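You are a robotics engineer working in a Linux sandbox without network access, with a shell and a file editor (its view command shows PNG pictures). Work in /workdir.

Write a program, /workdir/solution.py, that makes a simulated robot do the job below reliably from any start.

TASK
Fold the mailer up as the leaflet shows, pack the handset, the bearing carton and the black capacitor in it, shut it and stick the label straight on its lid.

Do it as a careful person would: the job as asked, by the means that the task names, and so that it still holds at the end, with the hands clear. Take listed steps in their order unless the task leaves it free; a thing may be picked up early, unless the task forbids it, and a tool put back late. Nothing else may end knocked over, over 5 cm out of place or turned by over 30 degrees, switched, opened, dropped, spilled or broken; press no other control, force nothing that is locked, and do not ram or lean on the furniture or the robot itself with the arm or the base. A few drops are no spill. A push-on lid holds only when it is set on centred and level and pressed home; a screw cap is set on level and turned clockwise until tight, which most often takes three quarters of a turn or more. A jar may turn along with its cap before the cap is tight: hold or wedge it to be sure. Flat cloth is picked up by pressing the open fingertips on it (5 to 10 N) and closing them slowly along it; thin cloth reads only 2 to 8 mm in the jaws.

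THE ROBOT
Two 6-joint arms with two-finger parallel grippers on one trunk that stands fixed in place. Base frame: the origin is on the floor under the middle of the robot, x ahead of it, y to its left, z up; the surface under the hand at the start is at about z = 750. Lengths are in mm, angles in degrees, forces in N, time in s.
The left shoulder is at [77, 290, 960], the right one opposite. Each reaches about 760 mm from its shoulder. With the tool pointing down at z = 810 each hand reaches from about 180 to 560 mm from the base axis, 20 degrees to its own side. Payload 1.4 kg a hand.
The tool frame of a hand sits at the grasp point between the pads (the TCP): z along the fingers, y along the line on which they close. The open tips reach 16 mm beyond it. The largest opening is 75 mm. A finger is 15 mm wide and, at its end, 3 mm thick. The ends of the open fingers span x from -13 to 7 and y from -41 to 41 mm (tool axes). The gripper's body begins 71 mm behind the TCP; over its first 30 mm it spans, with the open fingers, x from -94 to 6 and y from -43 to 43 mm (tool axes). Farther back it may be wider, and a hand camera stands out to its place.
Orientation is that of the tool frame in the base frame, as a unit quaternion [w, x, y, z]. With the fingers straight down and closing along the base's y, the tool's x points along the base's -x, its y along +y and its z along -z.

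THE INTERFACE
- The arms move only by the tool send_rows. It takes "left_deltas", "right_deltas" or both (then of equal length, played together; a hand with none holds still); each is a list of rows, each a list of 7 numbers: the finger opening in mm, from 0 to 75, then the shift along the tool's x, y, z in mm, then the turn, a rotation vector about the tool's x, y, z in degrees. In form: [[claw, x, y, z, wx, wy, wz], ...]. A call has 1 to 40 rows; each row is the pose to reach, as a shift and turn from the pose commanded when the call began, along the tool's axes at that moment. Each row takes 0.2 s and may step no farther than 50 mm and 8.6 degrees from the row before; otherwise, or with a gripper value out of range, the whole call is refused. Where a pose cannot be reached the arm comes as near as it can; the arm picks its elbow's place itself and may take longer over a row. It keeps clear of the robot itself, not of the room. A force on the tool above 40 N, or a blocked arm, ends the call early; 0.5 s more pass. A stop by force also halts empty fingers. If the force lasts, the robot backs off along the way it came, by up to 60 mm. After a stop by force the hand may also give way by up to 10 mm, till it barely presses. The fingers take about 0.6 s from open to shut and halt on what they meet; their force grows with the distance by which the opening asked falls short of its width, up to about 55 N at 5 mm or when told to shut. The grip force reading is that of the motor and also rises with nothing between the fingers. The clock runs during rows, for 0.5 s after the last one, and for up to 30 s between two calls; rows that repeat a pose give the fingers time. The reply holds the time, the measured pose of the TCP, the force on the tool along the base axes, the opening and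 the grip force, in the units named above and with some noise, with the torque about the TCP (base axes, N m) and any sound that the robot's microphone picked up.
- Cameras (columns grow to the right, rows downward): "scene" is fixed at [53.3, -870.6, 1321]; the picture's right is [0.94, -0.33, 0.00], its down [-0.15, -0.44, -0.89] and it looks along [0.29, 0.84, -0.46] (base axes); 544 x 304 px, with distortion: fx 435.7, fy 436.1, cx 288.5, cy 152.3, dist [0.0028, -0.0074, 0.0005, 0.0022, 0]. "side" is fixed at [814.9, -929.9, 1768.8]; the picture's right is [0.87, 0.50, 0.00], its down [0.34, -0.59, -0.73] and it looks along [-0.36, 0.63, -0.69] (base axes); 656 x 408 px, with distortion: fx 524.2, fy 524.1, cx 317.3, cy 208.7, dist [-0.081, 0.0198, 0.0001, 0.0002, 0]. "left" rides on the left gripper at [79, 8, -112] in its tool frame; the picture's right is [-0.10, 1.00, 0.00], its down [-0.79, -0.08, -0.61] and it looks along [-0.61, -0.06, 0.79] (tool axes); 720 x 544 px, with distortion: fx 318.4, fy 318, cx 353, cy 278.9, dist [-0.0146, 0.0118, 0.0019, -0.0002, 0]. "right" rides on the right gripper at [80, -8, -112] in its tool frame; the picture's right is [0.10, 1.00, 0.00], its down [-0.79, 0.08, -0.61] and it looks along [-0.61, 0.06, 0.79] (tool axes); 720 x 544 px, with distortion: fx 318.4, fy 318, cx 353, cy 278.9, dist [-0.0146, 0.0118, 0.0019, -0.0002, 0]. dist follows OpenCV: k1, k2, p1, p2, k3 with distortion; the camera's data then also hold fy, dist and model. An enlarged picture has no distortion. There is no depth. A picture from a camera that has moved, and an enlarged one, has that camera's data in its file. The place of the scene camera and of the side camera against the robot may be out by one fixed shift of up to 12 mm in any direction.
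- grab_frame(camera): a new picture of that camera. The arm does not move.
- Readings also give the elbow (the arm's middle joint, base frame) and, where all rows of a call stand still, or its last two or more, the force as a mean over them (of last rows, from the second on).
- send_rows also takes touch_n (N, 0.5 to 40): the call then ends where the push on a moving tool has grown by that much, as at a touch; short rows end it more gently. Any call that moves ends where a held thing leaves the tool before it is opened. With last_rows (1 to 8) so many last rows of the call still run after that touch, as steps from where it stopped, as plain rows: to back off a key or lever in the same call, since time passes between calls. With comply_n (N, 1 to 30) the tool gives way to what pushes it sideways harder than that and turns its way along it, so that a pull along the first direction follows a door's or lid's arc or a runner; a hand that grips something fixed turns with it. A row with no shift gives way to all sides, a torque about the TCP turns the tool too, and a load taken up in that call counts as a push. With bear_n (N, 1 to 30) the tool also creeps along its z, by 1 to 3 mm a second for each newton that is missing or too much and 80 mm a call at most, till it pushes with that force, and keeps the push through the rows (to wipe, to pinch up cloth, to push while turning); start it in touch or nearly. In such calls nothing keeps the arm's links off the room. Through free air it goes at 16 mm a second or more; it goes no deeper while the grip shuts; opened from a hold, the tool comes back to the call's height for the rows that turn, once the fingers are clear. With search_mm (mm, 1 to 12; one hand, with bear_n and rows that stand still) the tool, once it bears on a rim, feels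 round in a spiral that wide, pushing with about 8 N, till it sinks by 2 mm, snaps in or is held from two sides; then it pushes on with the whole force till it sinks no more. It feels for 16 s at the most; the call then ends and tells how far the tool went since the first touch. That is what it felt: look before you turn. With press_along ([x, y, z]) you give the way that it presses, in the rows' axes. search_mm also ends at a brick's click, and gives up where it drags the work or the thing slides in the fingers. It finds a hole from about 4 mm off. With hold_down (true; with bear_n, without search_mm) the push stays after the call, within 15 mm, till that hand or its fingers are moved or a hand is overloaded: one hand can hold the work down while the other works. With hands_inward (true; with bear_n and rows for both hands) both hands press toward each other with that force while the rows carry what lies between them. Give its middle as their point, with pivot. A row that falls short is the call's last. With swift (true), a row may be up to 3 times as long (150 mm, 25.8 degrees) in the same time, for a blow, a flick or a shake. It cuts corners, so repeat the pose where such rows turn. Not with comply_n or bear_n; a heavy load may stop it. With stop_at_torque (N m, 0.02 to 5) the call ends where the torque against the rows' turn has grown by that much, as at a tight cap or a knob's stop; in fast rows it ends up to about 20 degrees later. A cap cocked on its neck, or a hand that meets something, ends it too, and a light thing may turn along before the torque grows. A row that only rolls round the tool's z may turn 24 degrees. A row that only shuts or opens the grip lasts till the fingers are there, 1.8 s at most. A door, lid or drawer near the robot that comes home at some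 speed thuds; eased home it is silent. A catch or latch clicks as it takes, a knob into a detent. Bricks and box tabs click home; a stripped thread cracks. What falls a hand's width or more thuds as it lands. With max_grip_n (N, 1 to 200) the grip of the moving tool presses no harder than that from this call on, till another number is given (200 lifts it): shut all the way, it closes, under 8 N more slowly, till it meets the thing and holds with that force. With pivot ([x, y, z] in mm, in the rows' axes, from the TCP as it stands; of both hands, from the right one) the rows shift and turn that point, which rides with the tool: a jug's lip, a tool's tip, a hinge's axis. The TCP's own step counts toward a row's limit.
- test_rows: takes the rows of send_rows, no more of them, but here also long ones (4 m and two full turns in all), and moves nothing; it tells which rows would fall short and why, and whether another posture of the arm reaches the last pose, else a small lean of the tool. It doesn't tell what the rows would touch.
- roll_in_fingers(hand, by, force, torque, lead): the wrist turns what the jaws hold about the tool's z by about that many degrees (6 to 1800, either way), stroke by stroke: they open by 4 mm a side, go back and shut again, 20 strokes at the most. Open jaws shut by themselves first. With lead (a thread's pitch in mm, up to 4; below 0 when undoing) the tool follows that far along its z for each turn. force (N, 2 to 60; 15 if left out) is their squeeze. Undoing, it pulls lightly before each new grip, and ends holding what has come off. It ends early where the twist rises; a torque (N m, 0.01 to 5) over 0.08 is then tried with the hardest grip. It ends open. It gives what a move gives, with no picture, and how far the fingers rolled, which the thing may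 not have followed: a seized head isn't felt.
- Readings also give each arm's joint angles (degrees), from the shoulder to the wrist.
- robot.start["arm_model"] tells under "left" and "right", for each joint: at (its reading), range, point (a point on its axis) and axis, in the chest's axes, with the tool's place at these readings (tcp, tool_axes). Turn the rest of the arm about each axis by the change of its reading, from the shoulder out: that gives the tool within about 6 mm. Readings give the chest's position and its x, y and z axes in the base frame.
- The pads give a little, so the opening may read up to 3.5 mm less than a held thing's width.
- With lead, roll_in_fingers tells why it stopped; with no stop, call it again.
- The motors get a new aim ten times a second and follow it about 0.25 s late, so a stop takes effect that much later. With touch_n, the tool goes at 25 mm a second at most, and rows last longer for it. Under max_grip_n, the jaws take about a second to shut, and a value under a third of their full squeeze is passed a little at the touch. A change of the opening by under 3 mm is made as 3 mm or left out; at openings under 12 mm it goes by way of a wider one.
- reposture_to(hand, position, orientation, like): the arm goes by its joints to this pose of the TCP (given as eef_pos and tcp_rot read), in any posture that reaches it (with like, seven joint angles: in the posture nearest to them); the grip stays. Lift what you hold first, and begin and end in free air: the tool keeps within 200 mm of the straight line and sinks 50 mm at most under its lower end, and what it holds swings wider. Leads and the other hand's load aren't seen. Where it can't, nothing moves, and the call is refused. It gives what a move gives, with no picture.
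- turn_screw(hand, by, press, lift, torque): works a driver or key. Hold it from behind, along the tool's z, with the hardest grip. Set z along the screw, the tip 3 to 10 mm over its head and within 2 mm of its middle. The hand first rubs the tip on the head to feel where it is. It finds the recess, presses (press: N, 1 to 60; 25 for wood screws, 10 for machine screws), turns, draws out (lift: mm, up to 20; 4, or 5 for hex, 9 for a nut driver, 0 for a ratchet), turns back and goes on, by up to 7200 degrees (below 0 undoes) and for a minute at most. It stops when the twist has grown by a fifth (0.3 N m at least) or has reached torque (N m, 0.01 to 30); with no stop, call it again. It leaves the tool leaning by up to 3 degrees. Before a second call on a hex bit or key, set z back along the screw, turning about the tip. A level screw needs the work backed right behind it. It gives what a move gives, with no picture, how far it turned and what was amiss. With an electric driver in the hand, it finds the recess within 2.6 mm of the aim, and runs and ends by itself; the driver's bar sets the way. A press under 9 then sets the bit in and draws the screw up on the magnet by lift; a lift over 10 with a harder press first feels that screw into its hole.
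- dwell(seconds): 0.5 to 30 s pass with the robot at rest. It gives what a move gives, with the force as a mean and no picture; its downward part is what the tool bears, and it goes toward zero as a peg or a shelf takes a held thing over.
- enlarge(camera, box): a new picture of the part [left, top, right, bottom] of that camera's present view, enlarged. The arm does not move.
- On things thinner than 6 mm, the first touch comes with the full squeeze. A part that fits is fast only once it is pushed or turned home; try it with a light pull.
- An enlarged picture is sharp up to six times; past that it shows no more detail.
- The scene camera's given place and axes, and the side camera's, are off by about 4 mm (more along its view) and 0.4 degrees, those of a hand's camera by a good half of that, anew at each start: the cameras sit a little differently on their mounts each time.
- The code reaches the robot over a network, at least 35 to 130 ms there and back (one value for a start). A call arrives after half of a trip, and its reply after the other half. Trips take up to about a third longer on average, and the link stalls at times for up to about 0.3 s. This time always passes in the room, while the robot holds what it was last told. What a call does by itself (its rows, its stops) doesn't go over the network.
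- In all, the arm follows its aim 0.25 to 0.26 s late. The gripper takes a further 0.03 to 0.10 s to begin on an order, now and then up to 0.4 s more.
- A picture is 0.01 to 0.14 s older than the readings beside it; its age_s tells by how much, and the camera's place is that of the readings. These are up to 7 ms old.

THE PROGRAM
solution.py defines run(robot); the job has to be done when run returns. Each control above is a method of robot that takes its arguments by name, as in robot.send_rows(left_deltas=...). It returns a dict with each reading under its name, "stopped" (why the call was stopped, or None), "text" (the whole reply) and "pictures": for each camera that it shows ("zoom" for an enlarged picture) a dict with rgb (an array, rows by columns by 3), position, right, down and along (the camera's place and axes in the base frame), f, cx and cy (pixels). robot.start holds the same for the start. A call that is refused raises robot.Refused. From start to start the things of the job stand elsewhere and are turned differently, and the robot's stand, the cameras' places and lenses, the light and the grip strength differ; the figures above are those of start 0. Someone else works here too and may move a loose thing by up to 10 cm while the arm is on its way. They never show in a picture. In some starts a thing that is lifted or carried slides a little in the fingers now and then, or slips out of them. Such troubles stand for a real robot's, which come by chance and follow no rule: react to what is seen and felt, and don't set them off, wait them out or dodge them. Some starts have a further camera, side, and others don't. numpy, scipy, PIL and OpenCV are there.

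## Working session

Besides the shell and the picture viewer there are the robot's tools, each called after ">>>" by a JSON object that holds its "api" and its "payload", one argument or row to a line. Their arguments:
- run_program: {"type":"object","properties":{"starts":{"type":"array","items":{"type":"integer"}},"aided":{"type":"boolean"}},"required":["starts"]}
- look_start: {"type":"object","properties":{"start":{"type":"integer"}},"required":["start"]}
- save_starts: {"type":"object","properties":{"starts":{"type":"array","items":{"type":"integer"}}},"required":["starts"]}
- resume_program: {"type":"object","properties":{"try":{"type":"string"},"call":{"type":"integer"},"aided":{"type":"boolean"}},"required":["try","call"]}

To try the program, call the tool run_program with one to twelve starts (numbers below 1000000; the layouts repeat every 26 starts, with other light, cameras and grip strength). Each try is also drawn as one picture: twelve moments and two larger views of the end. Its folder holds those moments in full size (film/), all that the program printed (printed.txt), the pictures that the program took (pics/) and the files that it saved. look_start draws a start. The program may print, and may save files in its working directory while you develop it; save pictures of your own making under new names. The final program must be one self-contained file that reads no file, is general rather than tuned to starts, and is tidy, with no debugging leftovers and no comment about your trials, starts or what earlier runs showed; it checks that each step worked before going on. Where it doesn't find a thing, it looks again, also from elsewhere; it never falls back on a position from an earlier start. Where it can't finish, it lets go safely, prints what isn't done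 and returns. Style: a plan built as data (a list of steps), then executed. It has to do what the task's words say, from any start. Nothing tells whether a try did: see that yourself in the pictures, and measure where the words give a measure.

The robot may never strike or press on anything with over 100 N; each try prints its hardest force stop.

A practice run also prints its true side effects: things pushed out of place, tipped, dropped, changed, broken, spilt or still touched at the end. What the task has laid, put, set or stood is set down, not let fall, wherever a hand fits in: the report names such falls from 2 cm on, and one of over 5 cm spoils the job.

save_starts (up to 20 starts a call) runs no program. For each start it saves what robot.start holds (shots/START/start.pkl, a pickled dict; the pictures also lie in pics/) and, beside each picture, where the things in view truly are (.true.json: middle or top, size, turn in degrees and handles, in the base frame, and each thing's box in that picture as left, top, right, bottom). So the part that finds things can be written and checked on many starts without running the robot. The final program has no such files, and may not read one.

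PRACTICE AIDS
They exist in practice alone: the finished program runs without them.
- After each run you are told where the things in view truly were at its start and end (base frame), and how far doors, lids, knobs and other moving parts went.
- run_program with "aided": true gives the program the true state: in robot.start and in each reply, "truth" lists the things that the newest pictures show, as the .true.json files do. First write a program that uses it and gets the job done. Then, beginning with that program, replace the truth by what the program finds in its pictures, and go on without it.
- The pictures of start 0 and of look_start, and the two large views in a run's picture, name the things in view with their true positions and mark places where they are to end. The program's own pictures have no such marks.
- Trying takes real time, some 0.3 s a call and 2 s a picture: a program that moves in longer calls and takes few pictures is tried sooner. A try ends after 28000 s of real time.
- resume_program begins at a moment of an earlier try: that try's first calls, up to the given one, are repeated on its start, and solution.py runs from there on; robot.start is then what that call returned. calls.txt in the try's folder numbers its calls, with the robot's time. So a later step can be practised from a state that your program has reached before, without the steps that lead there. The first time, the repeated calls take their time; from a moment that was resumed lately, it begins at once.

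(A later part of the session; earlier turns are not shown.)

```bash
cd /workdir && cat sol/50_cell.py
```

```text
# ---------------------------------------------------------------------------- moving and looking

SHELF = block_cloud((120, 172), (-430, 430), (812, 858), 16)
MAST = np.array([30.0, 0.0])
SIGHT = unit((-0.35, 0, 0.94))      # the hand camera's clear line of sight, in the tool frame
FLAT_ON_BOARD = (8, 8, 0.3, 0.2, 0.2, 3)


class Cell:
    """The robot, and what it knows of the things before it."""

    def __init__(self, robot):
        self.robot = robot
        self.arms = {hand: Arm(hand) for hand in HANDS}
        self.mailer = None
        self.items = {}
        self.label = None
        self.label_grip = None          # how the right hand holds the label, while it does
        self.labelled = False
        self.edge = None
        self.unseen = block_cloud((200, 700), (-600, 500), (LABEL_Z, LABEL_Z), 25)
        self.fixed = {name: picture for name, picture in robot.start['pictures'].items() if name not in HANDS}
        self.corrections = {}
        self.clicks = 0
        self.note(robot.start)
        for hand, arm in self.arms.items():
            arm.command, arm.goal = read_pose(robot.start, hand), arm.joints
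            arm.mount = inv(arm.command) @ camera_pose(robot.start['pictures'][hand])

    def note(self, reply):
        self.clicks += str(reply.get('heard')).count('click')
        for hand, arm in self.arms.items():
            if hand + '_eef_pos' in reply:
                arm.joints = inverse(hand, read_pose(reply, hand))
                arm.width = reply[hand + '_gripper_width']
                arm.force = np.array(reply[hand + '_ft_force'])
        return reply

    # -- room

    def obstacles(self, hand, mailer=None, without=()):
        """Points on everything that this hand must keep clear of."""
        clouds = [(mailer or self.mailer).cloud(without), self.unseen]
        if 'other hand' not in without:
            clouds.append(self.arms[OTHER[hand]].cloud())
        for name, T in self.items.items():
            if name not in without:
                length, width, height = ITEMS[name][0]
                clouds.append(apply(T, block_cloud((-length / 2, length / 2), (-width / 2, width / 2), (0, height), 9)))
        if self.label is not None:
            clouds.append(apply(self.label, block_cloud(*FEEDER, 12)))
            if 'label' not in without:
                clouds.append(apply(self.label, block_cloud((-50, 50), (-50, 50), (0, 0), 10)))
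        return np.vstack(clouds)

    def room(self, hand, q, points, opening=None, touching=False):
        """How far a hand is from the points, the board and the robot's stand, up to 30 mm.

        A hand that is to touch something is granted the more, the nearer to its fingertips.
        """
        arm = self.arms[hand]
        frames, shape = arm.frames(q), arm.shape(opening)
        reach = (arm.opening if opening is None else opening) / 2

        def grant(local):
            away = np.linalg.norm(np.c_[local[:, 0] - TIP[0], abs(local[:, 1]) - reach, local[:, 2] - TIP[2]], axis=1)
            return (14 - 0.3 * away).clip(0, None) if touching else 0

        def distance(tool, cloud):
            local = apply(inv(tool), cloud)
            local = local[((local > shape.bounds[0]) & (local < shape.bounds[1])).all(1)]
            return (shape.distances(local) + grant(local)).min(initial=30)

        vertices = apply(frames[-1], shape.vertices)
        spheres = link_spheres(frames)
        high = points[points[:, 2] > spheres[:, 2].min() - 70]
        rooms = [distance(frames[-1], points),
                 (vertices[:, 2] - BOARD_Z + grant(shape.vertices)).min(),
                 np.linalg.norm(high[:, None] - spheres, axis=2).min(initial=70) - 40]
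        if vertices[:, 0].min() < 215:
            rooms += [distance(frames[-1], SHELF), distance(forward(hand, q), SHELF),
                      np.linalg.norm(vertices[:, :2] - MAST, axis=1).min() - 70,
                      np.linalg.norm(spheres[:, :2] - MAST, axis=1).min() - 110]
        if self.edge is not None:
            rooms.append((self.edge + BOARD_DEPTH + 0.4 * (vertices[:, 2] - BOARD_Z) - vertices[:, 0]).min())
        return min(rooms)

    def cost(self, hand, T, points, opening, apart):
        """What speaks against a working pose: little room, little reach, and a wrist near the other one."""
        arm, other = self.arms[hand], self.arms[OTHER[hand]]
        q = arm.readings_for(T)
        margin = joint_margin(q)
        room = self.room(hand, q, points, opening, touching=True) if margin > 3 else 0
        if room <= 3:
            return np.inf
        between = np.linalg.norm(apply(T, WRIST) - apply(other.target(), WRIST)) if apart else np.inf
        return max(0, 16 - room) ** 2 / 6 + max(0, 14 - margin) ** 2 / 10 + max(0, 220 - between) ** 2 / 400 + SIGN[hand] * T[1, 2]

    def refusal(self, hand, poses, forces):
        """The number of the first of these poses that the robot would not go to, or None."""
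        arm = self.arms[hand]
        path = [arm.readings_for(T) + arm.lead_for(T, force) for T, force in zip(poses, forces)]
        path = [*np.linspace(arm.goal, path[0], 6)[1:-1], *path]
        rows = [arm.row_to(forward(hand, within_range(q)), arm.opening) for q in path]
        short = re.search(r'short: row ([\d, ]+)', self.robot.test_rows(**{hand + '_deltas': rows})['text'])
        numbers = [int(n) - 5 for n in short[1].split(',')] if short else []
        return min((n for n in numbers if n >= 0), default=None)

    def choose(self, hand, options, place, scenes, opening=0, change=None, penalties=0.0, forces=None, steady=2):
        """The tool poses, one for each scene of obstacles, that leave most room and reach.

        place(option, k) gives an option's pose in scene k, or None. The same option serves throughout,
        unless change gives the costs of going from one to another after the steady first ones. With the
        forces that the fingertips will push with, the robot is asked whether it can do so beside the other arm.
        """
        stay = np.where(np.eye(len(options)), 0, np.inf)
        costs = np.array(np.broadcast_to(penalties, (len(scenes), len(options))), float)
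        poses = {}
        for _ in range(25):
            total, choices = np.zeros(len(options)), []
            for k, (points, jaws) in enumerate(zip(scenes, np.broadcast_to(opening, len(scenes)))):
                ways = total[:, None] + (stay if change is None or k < steady else change)
                choices.append(ways.argmin(0))
                total = ways.min(0)
                for i in np.flatnonzero(np.isfinite(total + costs[k])):
                    if (k, i) not in poses:
                        T = poses[k, i] = place(options[i], k)
                        costs[k, i] += np.inf if T is None else self.cost(hand, T, points, jaws, forces is not None)
                total += costs[k]
            if not np.isfinite(total.min()):
                break
            picks = [total.argmin()]
            for choice in choices[:0:-1]:
                picks.insert(0, choice[picks[0]])
            chosen = [poses[pick] for pick in enumerate(picks)]
            refused = None if forces is None else self.refusal(hand, chosen, np.broadcast_to(forces, (len(scenes), 3)))
            if refused is None:
                return chosen
            for (k, i), T in poses.items():
                if k == refused and T is not None and np.linalg.norm(apply(T, WRIST) - apply(chosen[k], WRIST)) < 30:
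                    costs[k, i] = np.inf
        raise Trouble(f'the {hand} hand has no room for its work')

    def route(self, hand, goal, points, wanted=12):
        """A path of joint readings from where the arm was sent last to a goal, round the obstacles."""
        arm = self.arms[hand]
        start = arm.goal
        room = lambda q: self.room(hand, q, points)
        ends = [(apply(arm.tool(q), TIP), min(wanted, room(q) - 1)) for q in (start, goal)]

        def free(a, b):
            count = int(max(abs(b - a) * (1, 1, 0.8, 0.6, 0.4, 0.25)) / 1.2) + 1
            for k in sorted(range(1, count + 1), key=lambda k: -(k & -k)):
                q = a + (b - a) * k / count
                tip = apply(arm.tool(q), TIP)
                if room(q) < min([wanted] + [least + 0.1 * np.linalg.norm(tip - end) for end, least in ends]):
                    return False
            return True

        if free(start, goal):
            return [goal]
        random = np.random.default_rng(0)
        trees = [[[start]], [[goal]]]
        for attempt in range(500):
            grown, facing = trees[attempt % 2], trees[1 - attempt % 2]
            branch = grown[random.integers(len(grown)) if attempt > 20 else 0]
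            T = arm.tool(branch[-1])
            outward = unit(UP - T[:3, 2] + (0, 0.4 * SIGN[hand], 0))
            shift = outward * random.uniform(20, 110) + random.normal(0, 15 + attempt / 8, 3)
            q = arm.readings_for(pose(shift) @ T @ pose(rotation=turn(random.normal(0, 4 + attempt / 20, 3))))
            if joint_margin(q) > 3 and free(branch[-1], q):
                grown.append(branch + [q])
                for far in sorted(facing, key=lambda path: len(path) * 20 + abs(path[-1] - q).sum())[:3]:
                    if free(q, far[-1]):
                        path = grown[-1] + far[::-1]
                        return (path[::-1] if attempt % 2 else path)[1:]
        raise Trouble(f'the {hand} hand finds no way to {np.round(arm.tool(goal)[:3, 3])}')

    # -- motion

    def commands_for(self, hand, path, speed):
        """The poses to command along a path of (joint readings, lead), and the time at each."""
        arm = self.arms[hand]
        poses = [arm.command]
        for point in path:
            length, angle = gap(forward(hand, arm.goal), forward(hand, point[0]))
            for q, lead in np.linspace((arm.goal, arm.lead), point, int(max(length / 12, angle / 3)) + 2)[1:]:
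                arm.heading = np.where(abs(q - arm.goal) > 0.05, np.sign(q - arm.goal), arm.heading)
                arm.goal, arm.lead = q, lead
                poses.append(forward(hand, within_range(q + lead + 0.7 * FRICTION * arm.heading)))
        gaps = np.array([gap(a, b) for a, b in zip(poses, poses[1:])])
        return poses, np.r_[0, np.cumsum(np.maximum(gaps[:, 0] / speed, gaps[:, 1] / min(speed / 2, 40)) + 1e-6)]

    def drive(self, paths, speed=60, wait=0, opening=None, **options):
        """Send hands together along paths of joint readings, at a speed in mm/s; the jaws go evenly to an opening."""
        commands = {hand: self.commands_for(hand, path, speed) for hand, path in paths.items()}
        strides = np.ones(int(np.ceil(max(clock[-1] for _, clock in commands.values()) / 0.2)) + (speed > 80))
        strides[[0, -1]] = 0.5 if speed > 80 else 1
        progress = np.r_[np.cumsum(strides) / strides.sum(), np.ones(round(wait / 0.2))]
        rows, jaws, count = {}, {}, len(progress)
        for hand, (poses, clock) in commands.items():
            places = np.interp(progress * clock[-1], clock, np.arange(len(poses)))
            rows[hand] = [blend(poses[k], poses[k + 1], p - k) for p in places for k in [min(int(p), len(poses) - 2)]]
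            arm = self.arms[hand]
            jaws[hand] = np.interp(progress, (0, 1), (arm.opening, arm.opening if opening is None else opening))
            arm.opening = jaws[hand][-1]
        first = 0
        while first < count:
            last = min([count, first + 40] + [k for hand, poses in rows.items() for k in range(first, count)
                                              if gap(self.arms[hand].command, poses[k])[1] > 165])
            deltas = {hand + '_deltas': list(map(self.arms[hand].row_to, poses[first:last], jaws[hand][first:last]))
                      for hand, poses in rows.items()}
            verdict = self.robot.test_rows(**deltas)['text']
            if 'every row' not in verdict:
                for hand in rows:
                    arm = self.arms[hand]
                    arm.goal = inverse(hand, arm.command) - arm.lead
                raise Trouble('a move is out of reach: ' + verdict[:300])
            reply = self.note(self.robot.send_rows(**deltas, **options))
            for hand, poses in rows.items():
                self.arms[hand].command = poses[last - 1]
                self.arms[hand].adrift |= f'{hand} hand out of reach' in reply['text']
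            first = last
            if reply['stopped']:
                for hand, arm in self.arms.items():
                    arm.command, arm.goal, arm.lead = read_pose(reply, hand), arm.joints, np.zeros(6)
                raise (Slip if 'held thing' in reply['stopped'] else Trouble)(reply['stopped'])
        return reply

    def path_through(self, hand, poses, forces=None):
        """Straight lines through true poses; the command leads by what makes the fingertips push with the forces."""
        arm = self.arms[hand]
        path, last, lead = [], arm.target(), arm.lead
        for k, T in enumerate(poses):
            before = lead
            if forces is not None:
                lead = arm.lead_for(T, np.broadcast_to(forces, (len(poses), 3))[k])
            length, angle = gap(last, T)
            shares = np.linspace(0, 1, int(max(length / 15, angle / 5)) + 2)[1:]
            path += [(arm.readings_for(blend(last, T, share)), before + share * (lead - before)) for share in shares]
            last = T
        return path

    def glide(self, hand, poses, forces=None, speed=60, wait=0, **options):
        return self.drive({hand: self.path_through(hand, poses, forces)}, speed, wait, **options)

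    def wait(self, seconds):
        self.note(self.robot.dwell(seconds=seconds))

    def miss(self, hand):
        """From where the fingertips are to where they were sent."""
        arm = self.arms[hand]
        return apply(arm.target(), TIP) - arm.tip()

    def settle(self, hand, within=1.0, tries=2):
        """Command beyond the goal by what the soft joints fall short."""
        arm = self.arms[hand]
        for _ in range(tries):
            miss = np.linalg.norm(self.miss(hand))
            if miss < within:
                break
            if miss > 16:
                raise Trouble(f'the {hand} hand is held up by something')
            self.drive({hand: [(arm.goal, arm.lead + arm.goal - arm.joints)]})

    def push_force(self, hand, direction):
        """The force along a direction that it takes to make up what the fingertips fall short."""
        torques = joint_torques(hand, self.arms[hand].goal, direction)
        return self.miss(hand) @ direction / (1000 * (torques ** 2 / STIFFNESS).sum())

    def grip(self, hand, opening, force=200, wait=0.6):
        arm = self.arms[hand]
        arm.opening = opening
        self.drive({hand: [(arm.goal, arm.lead)]}, wait=wait, max_grip_n=force)
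        return arm.width

    def travel(self, hand, T, opening=None, speed=200, without=()):
        """Go through free air to a pose; the fingers take their opening on the way."""
        arm = self.arms[hand]
        final = arm.opening if opening is None else opening
        arm.opening = max(arm.opening, final)
        try:
            path = self.route(hand, arm.readings_for(T), self.obstacles(hand, without=without))
        finally:
            arm.opening = final
        self.drive({hand: [(q, np.zeros(6)) for q in path]}, speed)
        if arm.adrift:
            arm.command, arm.adrift = forward(hand, arm.joints + FRICTION * arm.heading), False
            self.drive({hand: [(arm.goal, arm.lead)]})

    def touches(self, hand):
        return np.linalg.norm(self.mailer.cloud() - self.arms[hand].tip(), axis=1).min() < 14

    def approach(self, hand, T, opening=None, **options):
        """Go up to the mailer and, unless the other hand holds it, make sure that it is still there."""
        self.travel(hand, T, opening, **options)
        if not self.touches(OTHER[hand]):
            believed = self.mailer
            self.look([hand], floor_doubt=(10, 10, 0.3, 0.2, 0.2, 4))
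            if np.greater(gap(believed.floor, self.mailer.floor), (9, 5)).any():
                raise Trouble('the mailer has moved')
            self.mailer = believed

    # -- sight

    def view(self, camera, focus=None):
        """A new picture with the arms left out of it; a fixed camera is enlarged on some points, or on the mailer."""
        if camera in HANDS:
            picture = self.note(self.robot.grab_frame(camera=camera))['pictures'][camera]
            view = View(picture, self.arms[camera].camera())
        else:
            whole = View(self.fixed[camera])
            pixels = whole.project(self.mailer.cloud() if focus is None else focus)
            half = whole.size * min(0.5, ((np.ptp(pixels, axis=0) / 2 + 22) / whole.size).max())
            middle = ((pixels.min(0) + pixels.max(0)) / 2).clip(half, whole.size - half)
            box = [float(v) for v in (*(middle - half), *(middle + half))]
            picture = self.note(self.robot.enlarge(camera=camera, box=box))['pictures']['zoom']
            view = View(picture, self.corrections.get(camera, np.eye(4)) @ camera_pose(picture), (1.0, 0.08))
        for hand, arm in self.arms.items():
            frames = arm.frames(arm.joints)
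            view.hide([apply(frames[-1], part) for part in arm.shape(arm.width).parts])
            if hand != camera:
                joints = [F[:3, 3] for F in frames[:5]] + [link_spheres(frames)[0]]
                ball = corners((-36, 36), (-36, 36), (-36, 36))
                view.hide([np.vstack([ball + a, ball + b]) for a, b in zip(joints[1:], joints[2:])])
        return view

    def vantage(self, hand, target, distance=260, heading=None, lean=20, mailer=None, beside=NOTHING):
        """The nearest pose from which a hand's camera looks at a target, leaning about so."""
        arm = self.arms[hand]
        points = np.vstack([self.obstacles(hand, mailer), beside])
        wish = aim(-40 * SIGN[hand] if heading is None else heading, lean, 0)[:, 2]
        options = []
        for h, l, s in product(range(-180, 180, 30), (0, 15, 30, 45, 60), range(-180, 180, 30)):
            R = aim(h, l, s)
            off = np.degrees(np.arccos(min(1, R @ SIGHT @ wish)))
            if off < 35 and (l or not h):
                for far in (distance, distance + 50):
                    q = arm.readings_for(at(target - far * R @ SIGHT, R, arm.mount[:3, 3]))
                    options.append((2 * off + 0.4 * (far - distance) + 0.5 * abs(q - arm.goal).max(), q))
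        for _, q in sorted(options, key=lambda option: option[0]):
            if joint_margin(q) > 4 and self.room(hand, q, points) > 22:
                return arm.tool(q)
        raise Trouble(f'the {hand} hand cannot look at {np.round(target)}')

    def look(self, cameras, angle_doubt=None, floor_doubt=FLAT_ON_BOARD):
        """Measure the mailer anew; angle_doubt names the creases that may have moved."""
        views = [self.view(camera) for camera in (*cameras, *self.corrections)]
        self.mailer, left, share = track_mailer(views, self.mailer, floor_doubt, angle_doubt or {})
        if share < 0.4:
            raise Trouble('the mailer is not where it should be')
        return left
```

```bash
cd /workdir && cat sol/60_survey.py sol/70_skills.py
```

```text
# ---------------------------------------------------------------------------- getting to know the place

STATIONS = 7


def park(cell, hand):
    """Take a hand out of the way, to its own side."""
    s = SIGN[hand]
    cell.travel(hand, at((330, 400 * s, 950), aim(0, 10, 0)))


def find_mailer(cell):
    """Find the flat blank roughly, in the first pictures or else from above the board."""
    views = [View(picture) for picture in cell.robot.start['pictures'].values()]
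    cell.mailer = Mailer(lying(450, 0, 0))
    for hand in (*HANDS, None):
        floor = find_blank(views, range(-180, 180, 4))
        if floor is not None:
            cell.mailer = Mailer(floor)
            return
        if hand:
            cell.travel(hand, cell.vantage(hand, np.array([450, 150 * SIGN[hand], BOARD_Z]), 330))
            views = [cell.view(hand)]
    raise Trouble('the blank is not to be seen')


def calibration_poses(cell, hand):
    """Poses that show the blank from as many different postures as can be."""
    arm, points = cell.arms[hand], cell.obstacles(hand)
    random = np.random.default_rng(1)
    options = []
    for _ in range(3000):
        R = aim(random.uniform(-180, 180), random.uniform(0, 50), random.uniform(-180, 180))
        target = cell.mailer.point('floor', *random.uniform((-20, -70), (130, 70)))
        q = arm.readings_for(at(target - random.uniform(270, 340) * R @ SIGHT, R, arm.mount[:3, 3]))
        if (R @ SIGHT)[2] < -0.72 and joint_margin(q) > 8 and cell.room(hand, q, points) > 25:
            options.append(q)
            if len(options) == 90:
                break
    chosen = [arm.goal]
    while options and len(chosen) <= STATIONS:
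        novelty = [min(np.linalg.norm((q - p) * (1, 1, 1, 1, 1, 0.5)) for p in chosen) for q in options]
        chosen.append(options.pop(np.argmax(novelty)))
    return [arm.tool(q) for q in sorted(chosen[1:], key=lambda q: q[5])]


def calibrate_arms(cell):
    """Learn each arm's errors from how its camera sees the flat blank."""
    sightings, shifts = [], {}
    for hand in ('right', 'left'):
        park(cell, hand)
    for hand, arm in cell.arms.items():
        views = []
        for T in calibration_poses(cell, hand):
            cell.travel(hand, T, 75)
            view = cell.view(hand)
            view.doubt = (25, 5)
            views.append(view)
            floor = find_blank([view], cell.mailer.yaw() + np.arange(-12, 13, 3))
            if floor is not None:
                seen, _, share = fit_mailer([view], Mailer(floor), np.full(6, 1e-3), {}, (30, 20, 12, 8, 5, 3, 3))
                if share > 0.6:
                    sightings.append((hand, arm.joints, inv(seen.floor) @ view.camera))
        if sum(sighting[0] == hand for sighting in sightings) < 4:
            raise Trouble(f'the {hand} camera sees too little of the blank')
        shifts[hand] = fingertip_shift(views, arm)
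        park(cell, hand)
    floor, misfit = calibrate(cell.arms, sightings, shifts, cell.mailer.floor)
    if misfit > 1.5:
        raise Trouble('the pictures of the blank do not agree')
    cell.mailer = Mailer(floor)
    for camera in cell.fixed:
        view = cell.view(camera)
        given, view.doubt = view.camera, (14, 0.6)
        if fit_mailer([view], cell.mailer, np.full(6, 1e-3), {}, (45, 30, 20, 12, 8, 5, 3, 3))[2] > 0.6:
            cell.corrections[camera] = view.camera @ inv(given)


def views_from_above(cell, hand, spots):
    """One more picture each time, from above the next spot."""
    views = []
    for x, y in spots:
        with suppress(Trouble):
            cell.travel(hand, cell.vantage(hand, np.array([x, y, BOARD_Z]), 310, heading=0, lean=15))
            views.append(cell.view(hand))
            yield views


def on_board(cell):
    return lambda x, y: cell.edge - 10 < x < cell.edge + BOARD_DEPTH


def spot_item(cell, name, views, allowed, z=BOARD_Z):
    size, colour = ITEMS[name]
    T, match = find_block(views, colour, size, z, allowed)
    if match > 0.4:
        cell.items[name] = T
    return match > 0.4


def find_items(cell):
    """Find the board's near edge and the three items."""
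    x, y = cell.mailer.point('back', 83, 0)[:2]
    for views in views_from_above(cell, 'left', np.add((x, y), [(-120, 300), (-20, 380), (-20, 200), (-150, 450), (-150, 100)])):
        cell.edge = cell.edge or find_board_edge(views, y + 150)
        if cell.edge and len(views) > 1 and all([spot_item(cell, name, views, on_board(cell)) for name in ITEMS]):
            return park(cell, 'left')
    raise Trouble('not all items are to be seen')


def spot_label(cell, views):
    label, match = find_block(views, 'white', (LABEL, LABEL, 0), LABEL_Z, on_board(cell))
    if match > 0.4:
        cell.label = pose(label[:3, 3], rz(wrap(yaw_of(label), 90)))
    return match > 0.4


def find_label(cell):
    near = cell.mailer.point('back', 83, 0) + (-60, -320, 0) if cell.label is None else cell.label[:3, 3]
    for views in views_from_above(cell, 'right', near[:2] + [(0, 0), (-70, 70), (-40, -100), (60, 120)]):
        if len(views) > 1 and spot_label(cell, views):
            cell.unseen = NOTHING
            return
    raise Trouble('the label is not to be seen')


def survey(cell):
    find_items(cell)
    find_label(cell)
    park(cell, 'right')
# ---------------------------------------------------------------------------- what a hand can do

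FINGER_ENDS = corners((-7.6, 5), (-3, 3), (16,))
PINCH_FORCE = 25
PIN_FORCE = 16
SET_SHARE = 0.59      # so much of a fold stays in the card
SWEEP_LEANS = (15, 30, 45, 57)
CREASE_STIFFNESS = {'front': 5.6, 'back': 5.6, 'lid': 6.0, 'tuck': 2.8, 'wing': 3.0, 'ear': 0.7}    # N mm per degree


def possible(plan, *args):
    """Whether a way to do something can be planned."""
    with suppress(Trouble):
        return bool(plan(*args))


def nearer_first(point):
    return sorted(HANDS, key=lambda hand: -SIGN[hand] * (point[1] + 20))


def leaning(cell, leans, step=30):
    """All ways to hold the tool at these leans, square to the mailer."""
    return [aim(cell.mailer.yaw() + heading, lean, spin) for lean in leans for heading in (range(0, 360, step) if lean else (0,))
            for spin in range(0, 360, step)]


def swivel_costs(rotations, most=35):
    rotations = np.array(rotations)
    apart = np.degrees(np.arccos(((np.einsum('aij,bij->ab', rotations, rotations) - 1) / 2).clip(-1, 1)))
    return np.where(apart <= most, 0.2 * apart, np.inf)


def standing(point, rotation, normal=UP):
    """The pose in which the shut fingertips just touch a surface at a point."""
    T = at(point, rotation)
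    return pose(-normal * ((apply(T, FINGER_ENDS) - point) @ normal).min()) @ T


def backed(T, distance):
    return T @ pose((0, 0, -distance))


def raised(T, height):
    return pose(height * UP) @ T


def swept_by(cell, hand, poses, opening=0):
    """Points on a hand in all of these poses."""
    arm = cell.arms[hand]
    return thinned(np.vstack([arm.cloud(arm.readings_for(T), opening) for T in poses]))


def watch(cell, hand, height=30):
    """Stand back to the hand's own side, its camera on the mailer."""
    target = cell.mailer.point('floor', 10, 30 * SIGN[hand], height)
    cell.travel(hand, cell.vantage(hand, target, 310, heading=cell.mailer.yaw() - 60 * SIGN[hand], lean=36 + height / 5))


def come_down(cell, hand, T, force, height=25, most=6):
    """Set the shut fingertips down at a pose and press with a force."""
    cell.approach(hand, raised(T, height), 0)
    cell.glide(hand, [raised(T, 4)])
    cell.settle(hand, 2, 1)
    cell.glide(hand, [T, T], [ZERO, -force * UP], 40, wait=0.2)
    if cell.miss(hand)[2] > most:
        raise Trouble(f'the {hand} hand finds nothing to press on')


def lift_off(cell, hand, height=25):
    T = cell.arms[hand].target()
    cell.glide(hand, [T, raised(T, height)], ZERO, 70)


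def pin_pose(cell, hand, points, states=(), leans=(0, 15, 30, 42), toward=UP, without=(), beside=NOTHING):
    """How to press on one of these points, clear of the states to come; the hand would lie toward a direction."""
    later = thinned(np.vstack([beside] + [cell.obstacles(hand, state, without) for state in (cell.mailer, *states)]))
    options = list(product(points, leaning(cell, leans, 15)))
    place = lambda option, k: raised(standing(*option), 25 * k)
    penalties = np.array([10 * (1 + R[:, 2] @ unit(toward)) for _, R in options])
    penalties += np.repeat(range(len(points)), len(options) // len(points))
    return cell.choose(hand, options, place, [later, cell.obstacles(hand, without=without)], penalties=penalties)[0]


def pinch_poses(cell, hand, panel, spot, states, headings, bends=None, flips=(1, -1), opening=0, without=(), through=()):
    """How to hold a panel by its faces at a spot in each state; the jaws may turn it to any of the bends.

    With an opening, two poses come first: before and around the panel as it is now.
    through names further panels that lie between the fingers.
    """
    options = list(product(headings, flips, bends or [cell.mailer.angles[panel]]))
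    grips = [pose((*spot, 0), rz(heading) @ [[0, 0, 1], [flip, 0, 0], [0, flip, 0]]) for heading, flip, _ in options]
    first = 2 * (opening > 0)
    states = [states[0]] * first + list(states)
    scenes = [cell.obstacles(hand, state, without + (panel, *through) * (k >= first)) for k, state in enumerate(states)]
    place = lambda i, k: backed(states[k].folded({panel: options[i][2]}).poses[panel] @ grips[i], 45 * (k < first - 1))
    change = [[0.2 * abs(a[2] - b[2]) if a[:2] == b[:2] and abs(a[2] - b[2]) < 21 else np.inf for a in options] for b in options]
    return cell.choose(hand, range(len(options)), place, scenes, [opening] * first + [5] * (len(states) - first),
                       np.array(change), np.array([abs(bend - cell.mailer.angles[panel]) / 20 for _, _, bend in options]))


def pinch(cell, hand, grip, opening=30):
    cell.approach(hand, backed(grip, 45), opening)
    cell.glide(hand, [grip])
    cell.settle(hand, 2, 1)
    cell.grip(hand, 0, PINCH_FORCE, 1.2)


def holding(cell, hand, panel, measured=False):
    """Gives, for a state of the mailer, the pose of the hand that holds this panel."""
    arm = cell.arms[hand]
    grip = inv(cell.mailer.poses[panel]) @ (arm.tool() if measured else arm.target())
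    return lambda state: state.poses[panel] @ grip


def let_go(cell, hand, opening=30, distance=45):
    cell.grip(hand, opening)
    cell.glide(hand, [backed(cell.arms[hand].target(), distance)], ZERO, 90)


def push_through(cell, hand, poses, forces, speed=60, most=10):
    """Follow poses against the expected forces; what the fingertips fall short of one adds to the push."""
    extra = 0.0
    for k, (T, force) in enumerate(zip(poses, forces)):
        way, last = unit(force), k == len(poses) - 1
        for _ in range(2 + last):
            cell.glide(hand, [T], force + extra * way, speed)
            extra = np.clip(extra + 0.9 * cell.push_force(hand, way), -np.linalg.norm(force), most)
            if abs(cell.miss(hand) @ way) < (2 if last else 6):
                break


def insist(cell, hand, T, force, speed, **options):
    """Go on to a pose though what is between the fingers gives way."""
    for _ in range(5):
        with suppress(Slip):
            return cell.glide(hand, [T], force, speed, **options)
    raise Trouble(f'the {hand} hand does not get on')


def sprung_back(angle):
    """Where a crease comes to rest after it was held at an angle."""
    return max(0.0, min(SET_SHARE * angle, angle - 24))


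def overfold(angle):
    return angle / SET_SHARE


@lru_cache(maxsize=None)
def finger_cloud():
    """Points along the edges of the shut fingers."""
    edges = [(x, s * thick, 16 - height) for height, width, thick in FINGER for x in (5, 5 - width) for s in (1, -1)]
    return np.vstack([spaced(a, b, 4) for a, b in zip(edges, edges[4:])])


def behind(mailer, panel, spot, rotation):
    """The shut fingers, their tips under a spot, just touching a panel's outer face; the tips' gap; the lever of the touch."""
    frame, (_, point, axis, outline) = mailer.poses[panel], PANELS[panel]
    T = at(mailer.point(panel, *spot), rotation)
    fingers = apply(inv(frame) @ T, finger_cloud())
    fingers = fingers[inside(outline, fingers)]
    depth = fingers[:, 2].max()
    touch = fingers[fingers[:, 2] > depth - 1].mean(0) * (1, 1, 0)
    return pose(-(depth + CARD / 2) * frame[:3, 2]) @ T, depth, np.linalg.norm(np.cross(touch - point, axis))


def sweep_poses(cell, hand, panel, spot, states, forces, leans=SWEEP_LEANS, ending=None, beside=NOTHING):
    """How to come in behind a panel and push it through the states, at one spot or at one for each.

    Two poses of approach come first.
    """
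    rotations = leaning(cell, leans)
    spots = np.broadcast_to(spot, (len(states), 2))[[0, 0, *range(len(states))]]
    states = [states[0], states[0], *states]
    scenes = [np.vstack([cell.obstacles(hand, state, (panel,) * (k > 1)), beside]) for k, state in enumerate(states)]
    touches = [[behind(state, panel, spot, R) for R in rotations] for state, spot in zip(states[2:], spots[2:])]
    touches = touches[:1] * 2 + touches
    depths, levers = np.array([[touch[1:] for touch in row] for row in touches]).transpose(2, 0, 1)

    def place(i, k):
        T = touches[k][i][0]
        return T if k > 1 else backed(pose(-8 * states[k].poses[panel][:3, 2]) @ T, 40 * (k == 0))

    wanted = np.array([[0.85 * lever_of(panel, spot)] for spot in spots])
    penalties = np.where(depths < 32, depths / 2 + (wanted - levers).clip(0, None) ** 2 / 8, np.inf)
    if ending is not None:
        penalties[-1] += swivel_costs([ending, *rotations])[0, 1:]
    return cell.choose(hand, range(len(rotations)), place, scenes, change=swivel_costs(rotations), penalties=penalties,
                       forces=[ZERO, ZERO, *forces], steady=3)


def stages(mailer, crease, end, step=20):
    """The states on the way to a crease's angle."""
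    return [mailer.folded({crease: angle}) for angle in spaced(mailer.angles[crease], end, step)]


def crease_moment(crease, angle, rest):
    """The moment in N mm that holds a crease at an angle, if it would rest at another."""
    return CREASE_STIFFNESS[crease.split()[-1]] * (angle - max(rest, sprung_back(angle)))


def lever_of(panel, spot):
    _, point, axis, _ = PANELS[panel]
    return np.linalg.norm(np.cross((*spot, 0) - point, axis))


def push_forces(states, panel, spot):
    """The forces with which a fingertip pushes a panel; it lifts as little as its friction allows."""
    forces = []
    for state in states:
        normal = state.poses[panel][:3, 2]
        way = unit(normal * (1, 1, 0.4 if normal[2] > 0 else 1))
        moment = crease_moment(panel, state.angles[panel], states[0].angles[panel])
        forces.append(way / (way @ normal) * moment / lever_of(panel, spot))
    return np.array(forces)


def sweep(cell, hand, panel, spot, end, rest, yielding, leans):
    """Push a panel over to an angle, hold it there and let it spring back to about its rest."""
    start = cell.mailer.angles
    states = [state.folded({crease: np.interp(state.angles[panel], (60, 130), (start[crease], angle))
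                            for crease, angle in yielding.items()}) for state in stages(cell.mailer, panel, end)]
    forces = push_forces(states, panel, spot)
    poses = sweep_poses(cell, hand, panel, spot, states, forces, leans)
    cell.travel(hand, poses[0], 0)
    cell.glide(hand, poses[1:3])
    push_through(cell, hand, poses[3:], forces[1:])
    cell.mailer = states[-1]
    snap(cell, 'pushed', ())
    cell.wait(4)
    back = [T for T, state in zip(poses[1:], [cell.mailer.folded({panel: states[0].angles[panel] - 12}), *states])
            if state.angles[panel] > rest - 38][::-1]
    cell.glide(hand, back[1:] + [backed(back[-1], 40)], ZERO, 90)
    cell.mailer = cell.mailer.folded({panel: rest})


def fold_over(cell, hand, panel, spot, wanted, least, doubts, yielding=None, leans=SWEEP_LEANS, height=30):
    """Fold a panel over, harder each time, till it is seen to stay beyond the least angle; the other hand holds the mailer.

    doubts names other creases that may move, and yielding the angles to which they give way under the push.
    """
    for more in (0, 6, 12, None):
        if cell.mailer.angles[panel] > least:
            return
        if more is not None:
            sweep(cell, hand, panel, spot, overfold(wanted) + more, wanted, yielding or {}, leans)
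            watch(cell, hand, height)
            cell.look(HANDS, doubts | {panel: 14}, (5, 5, 0.6, 0.6, 0.6, 2.5))
            report(cell, 'swept')
    raise Trouble(f'the {panel} does not stay folded')
```

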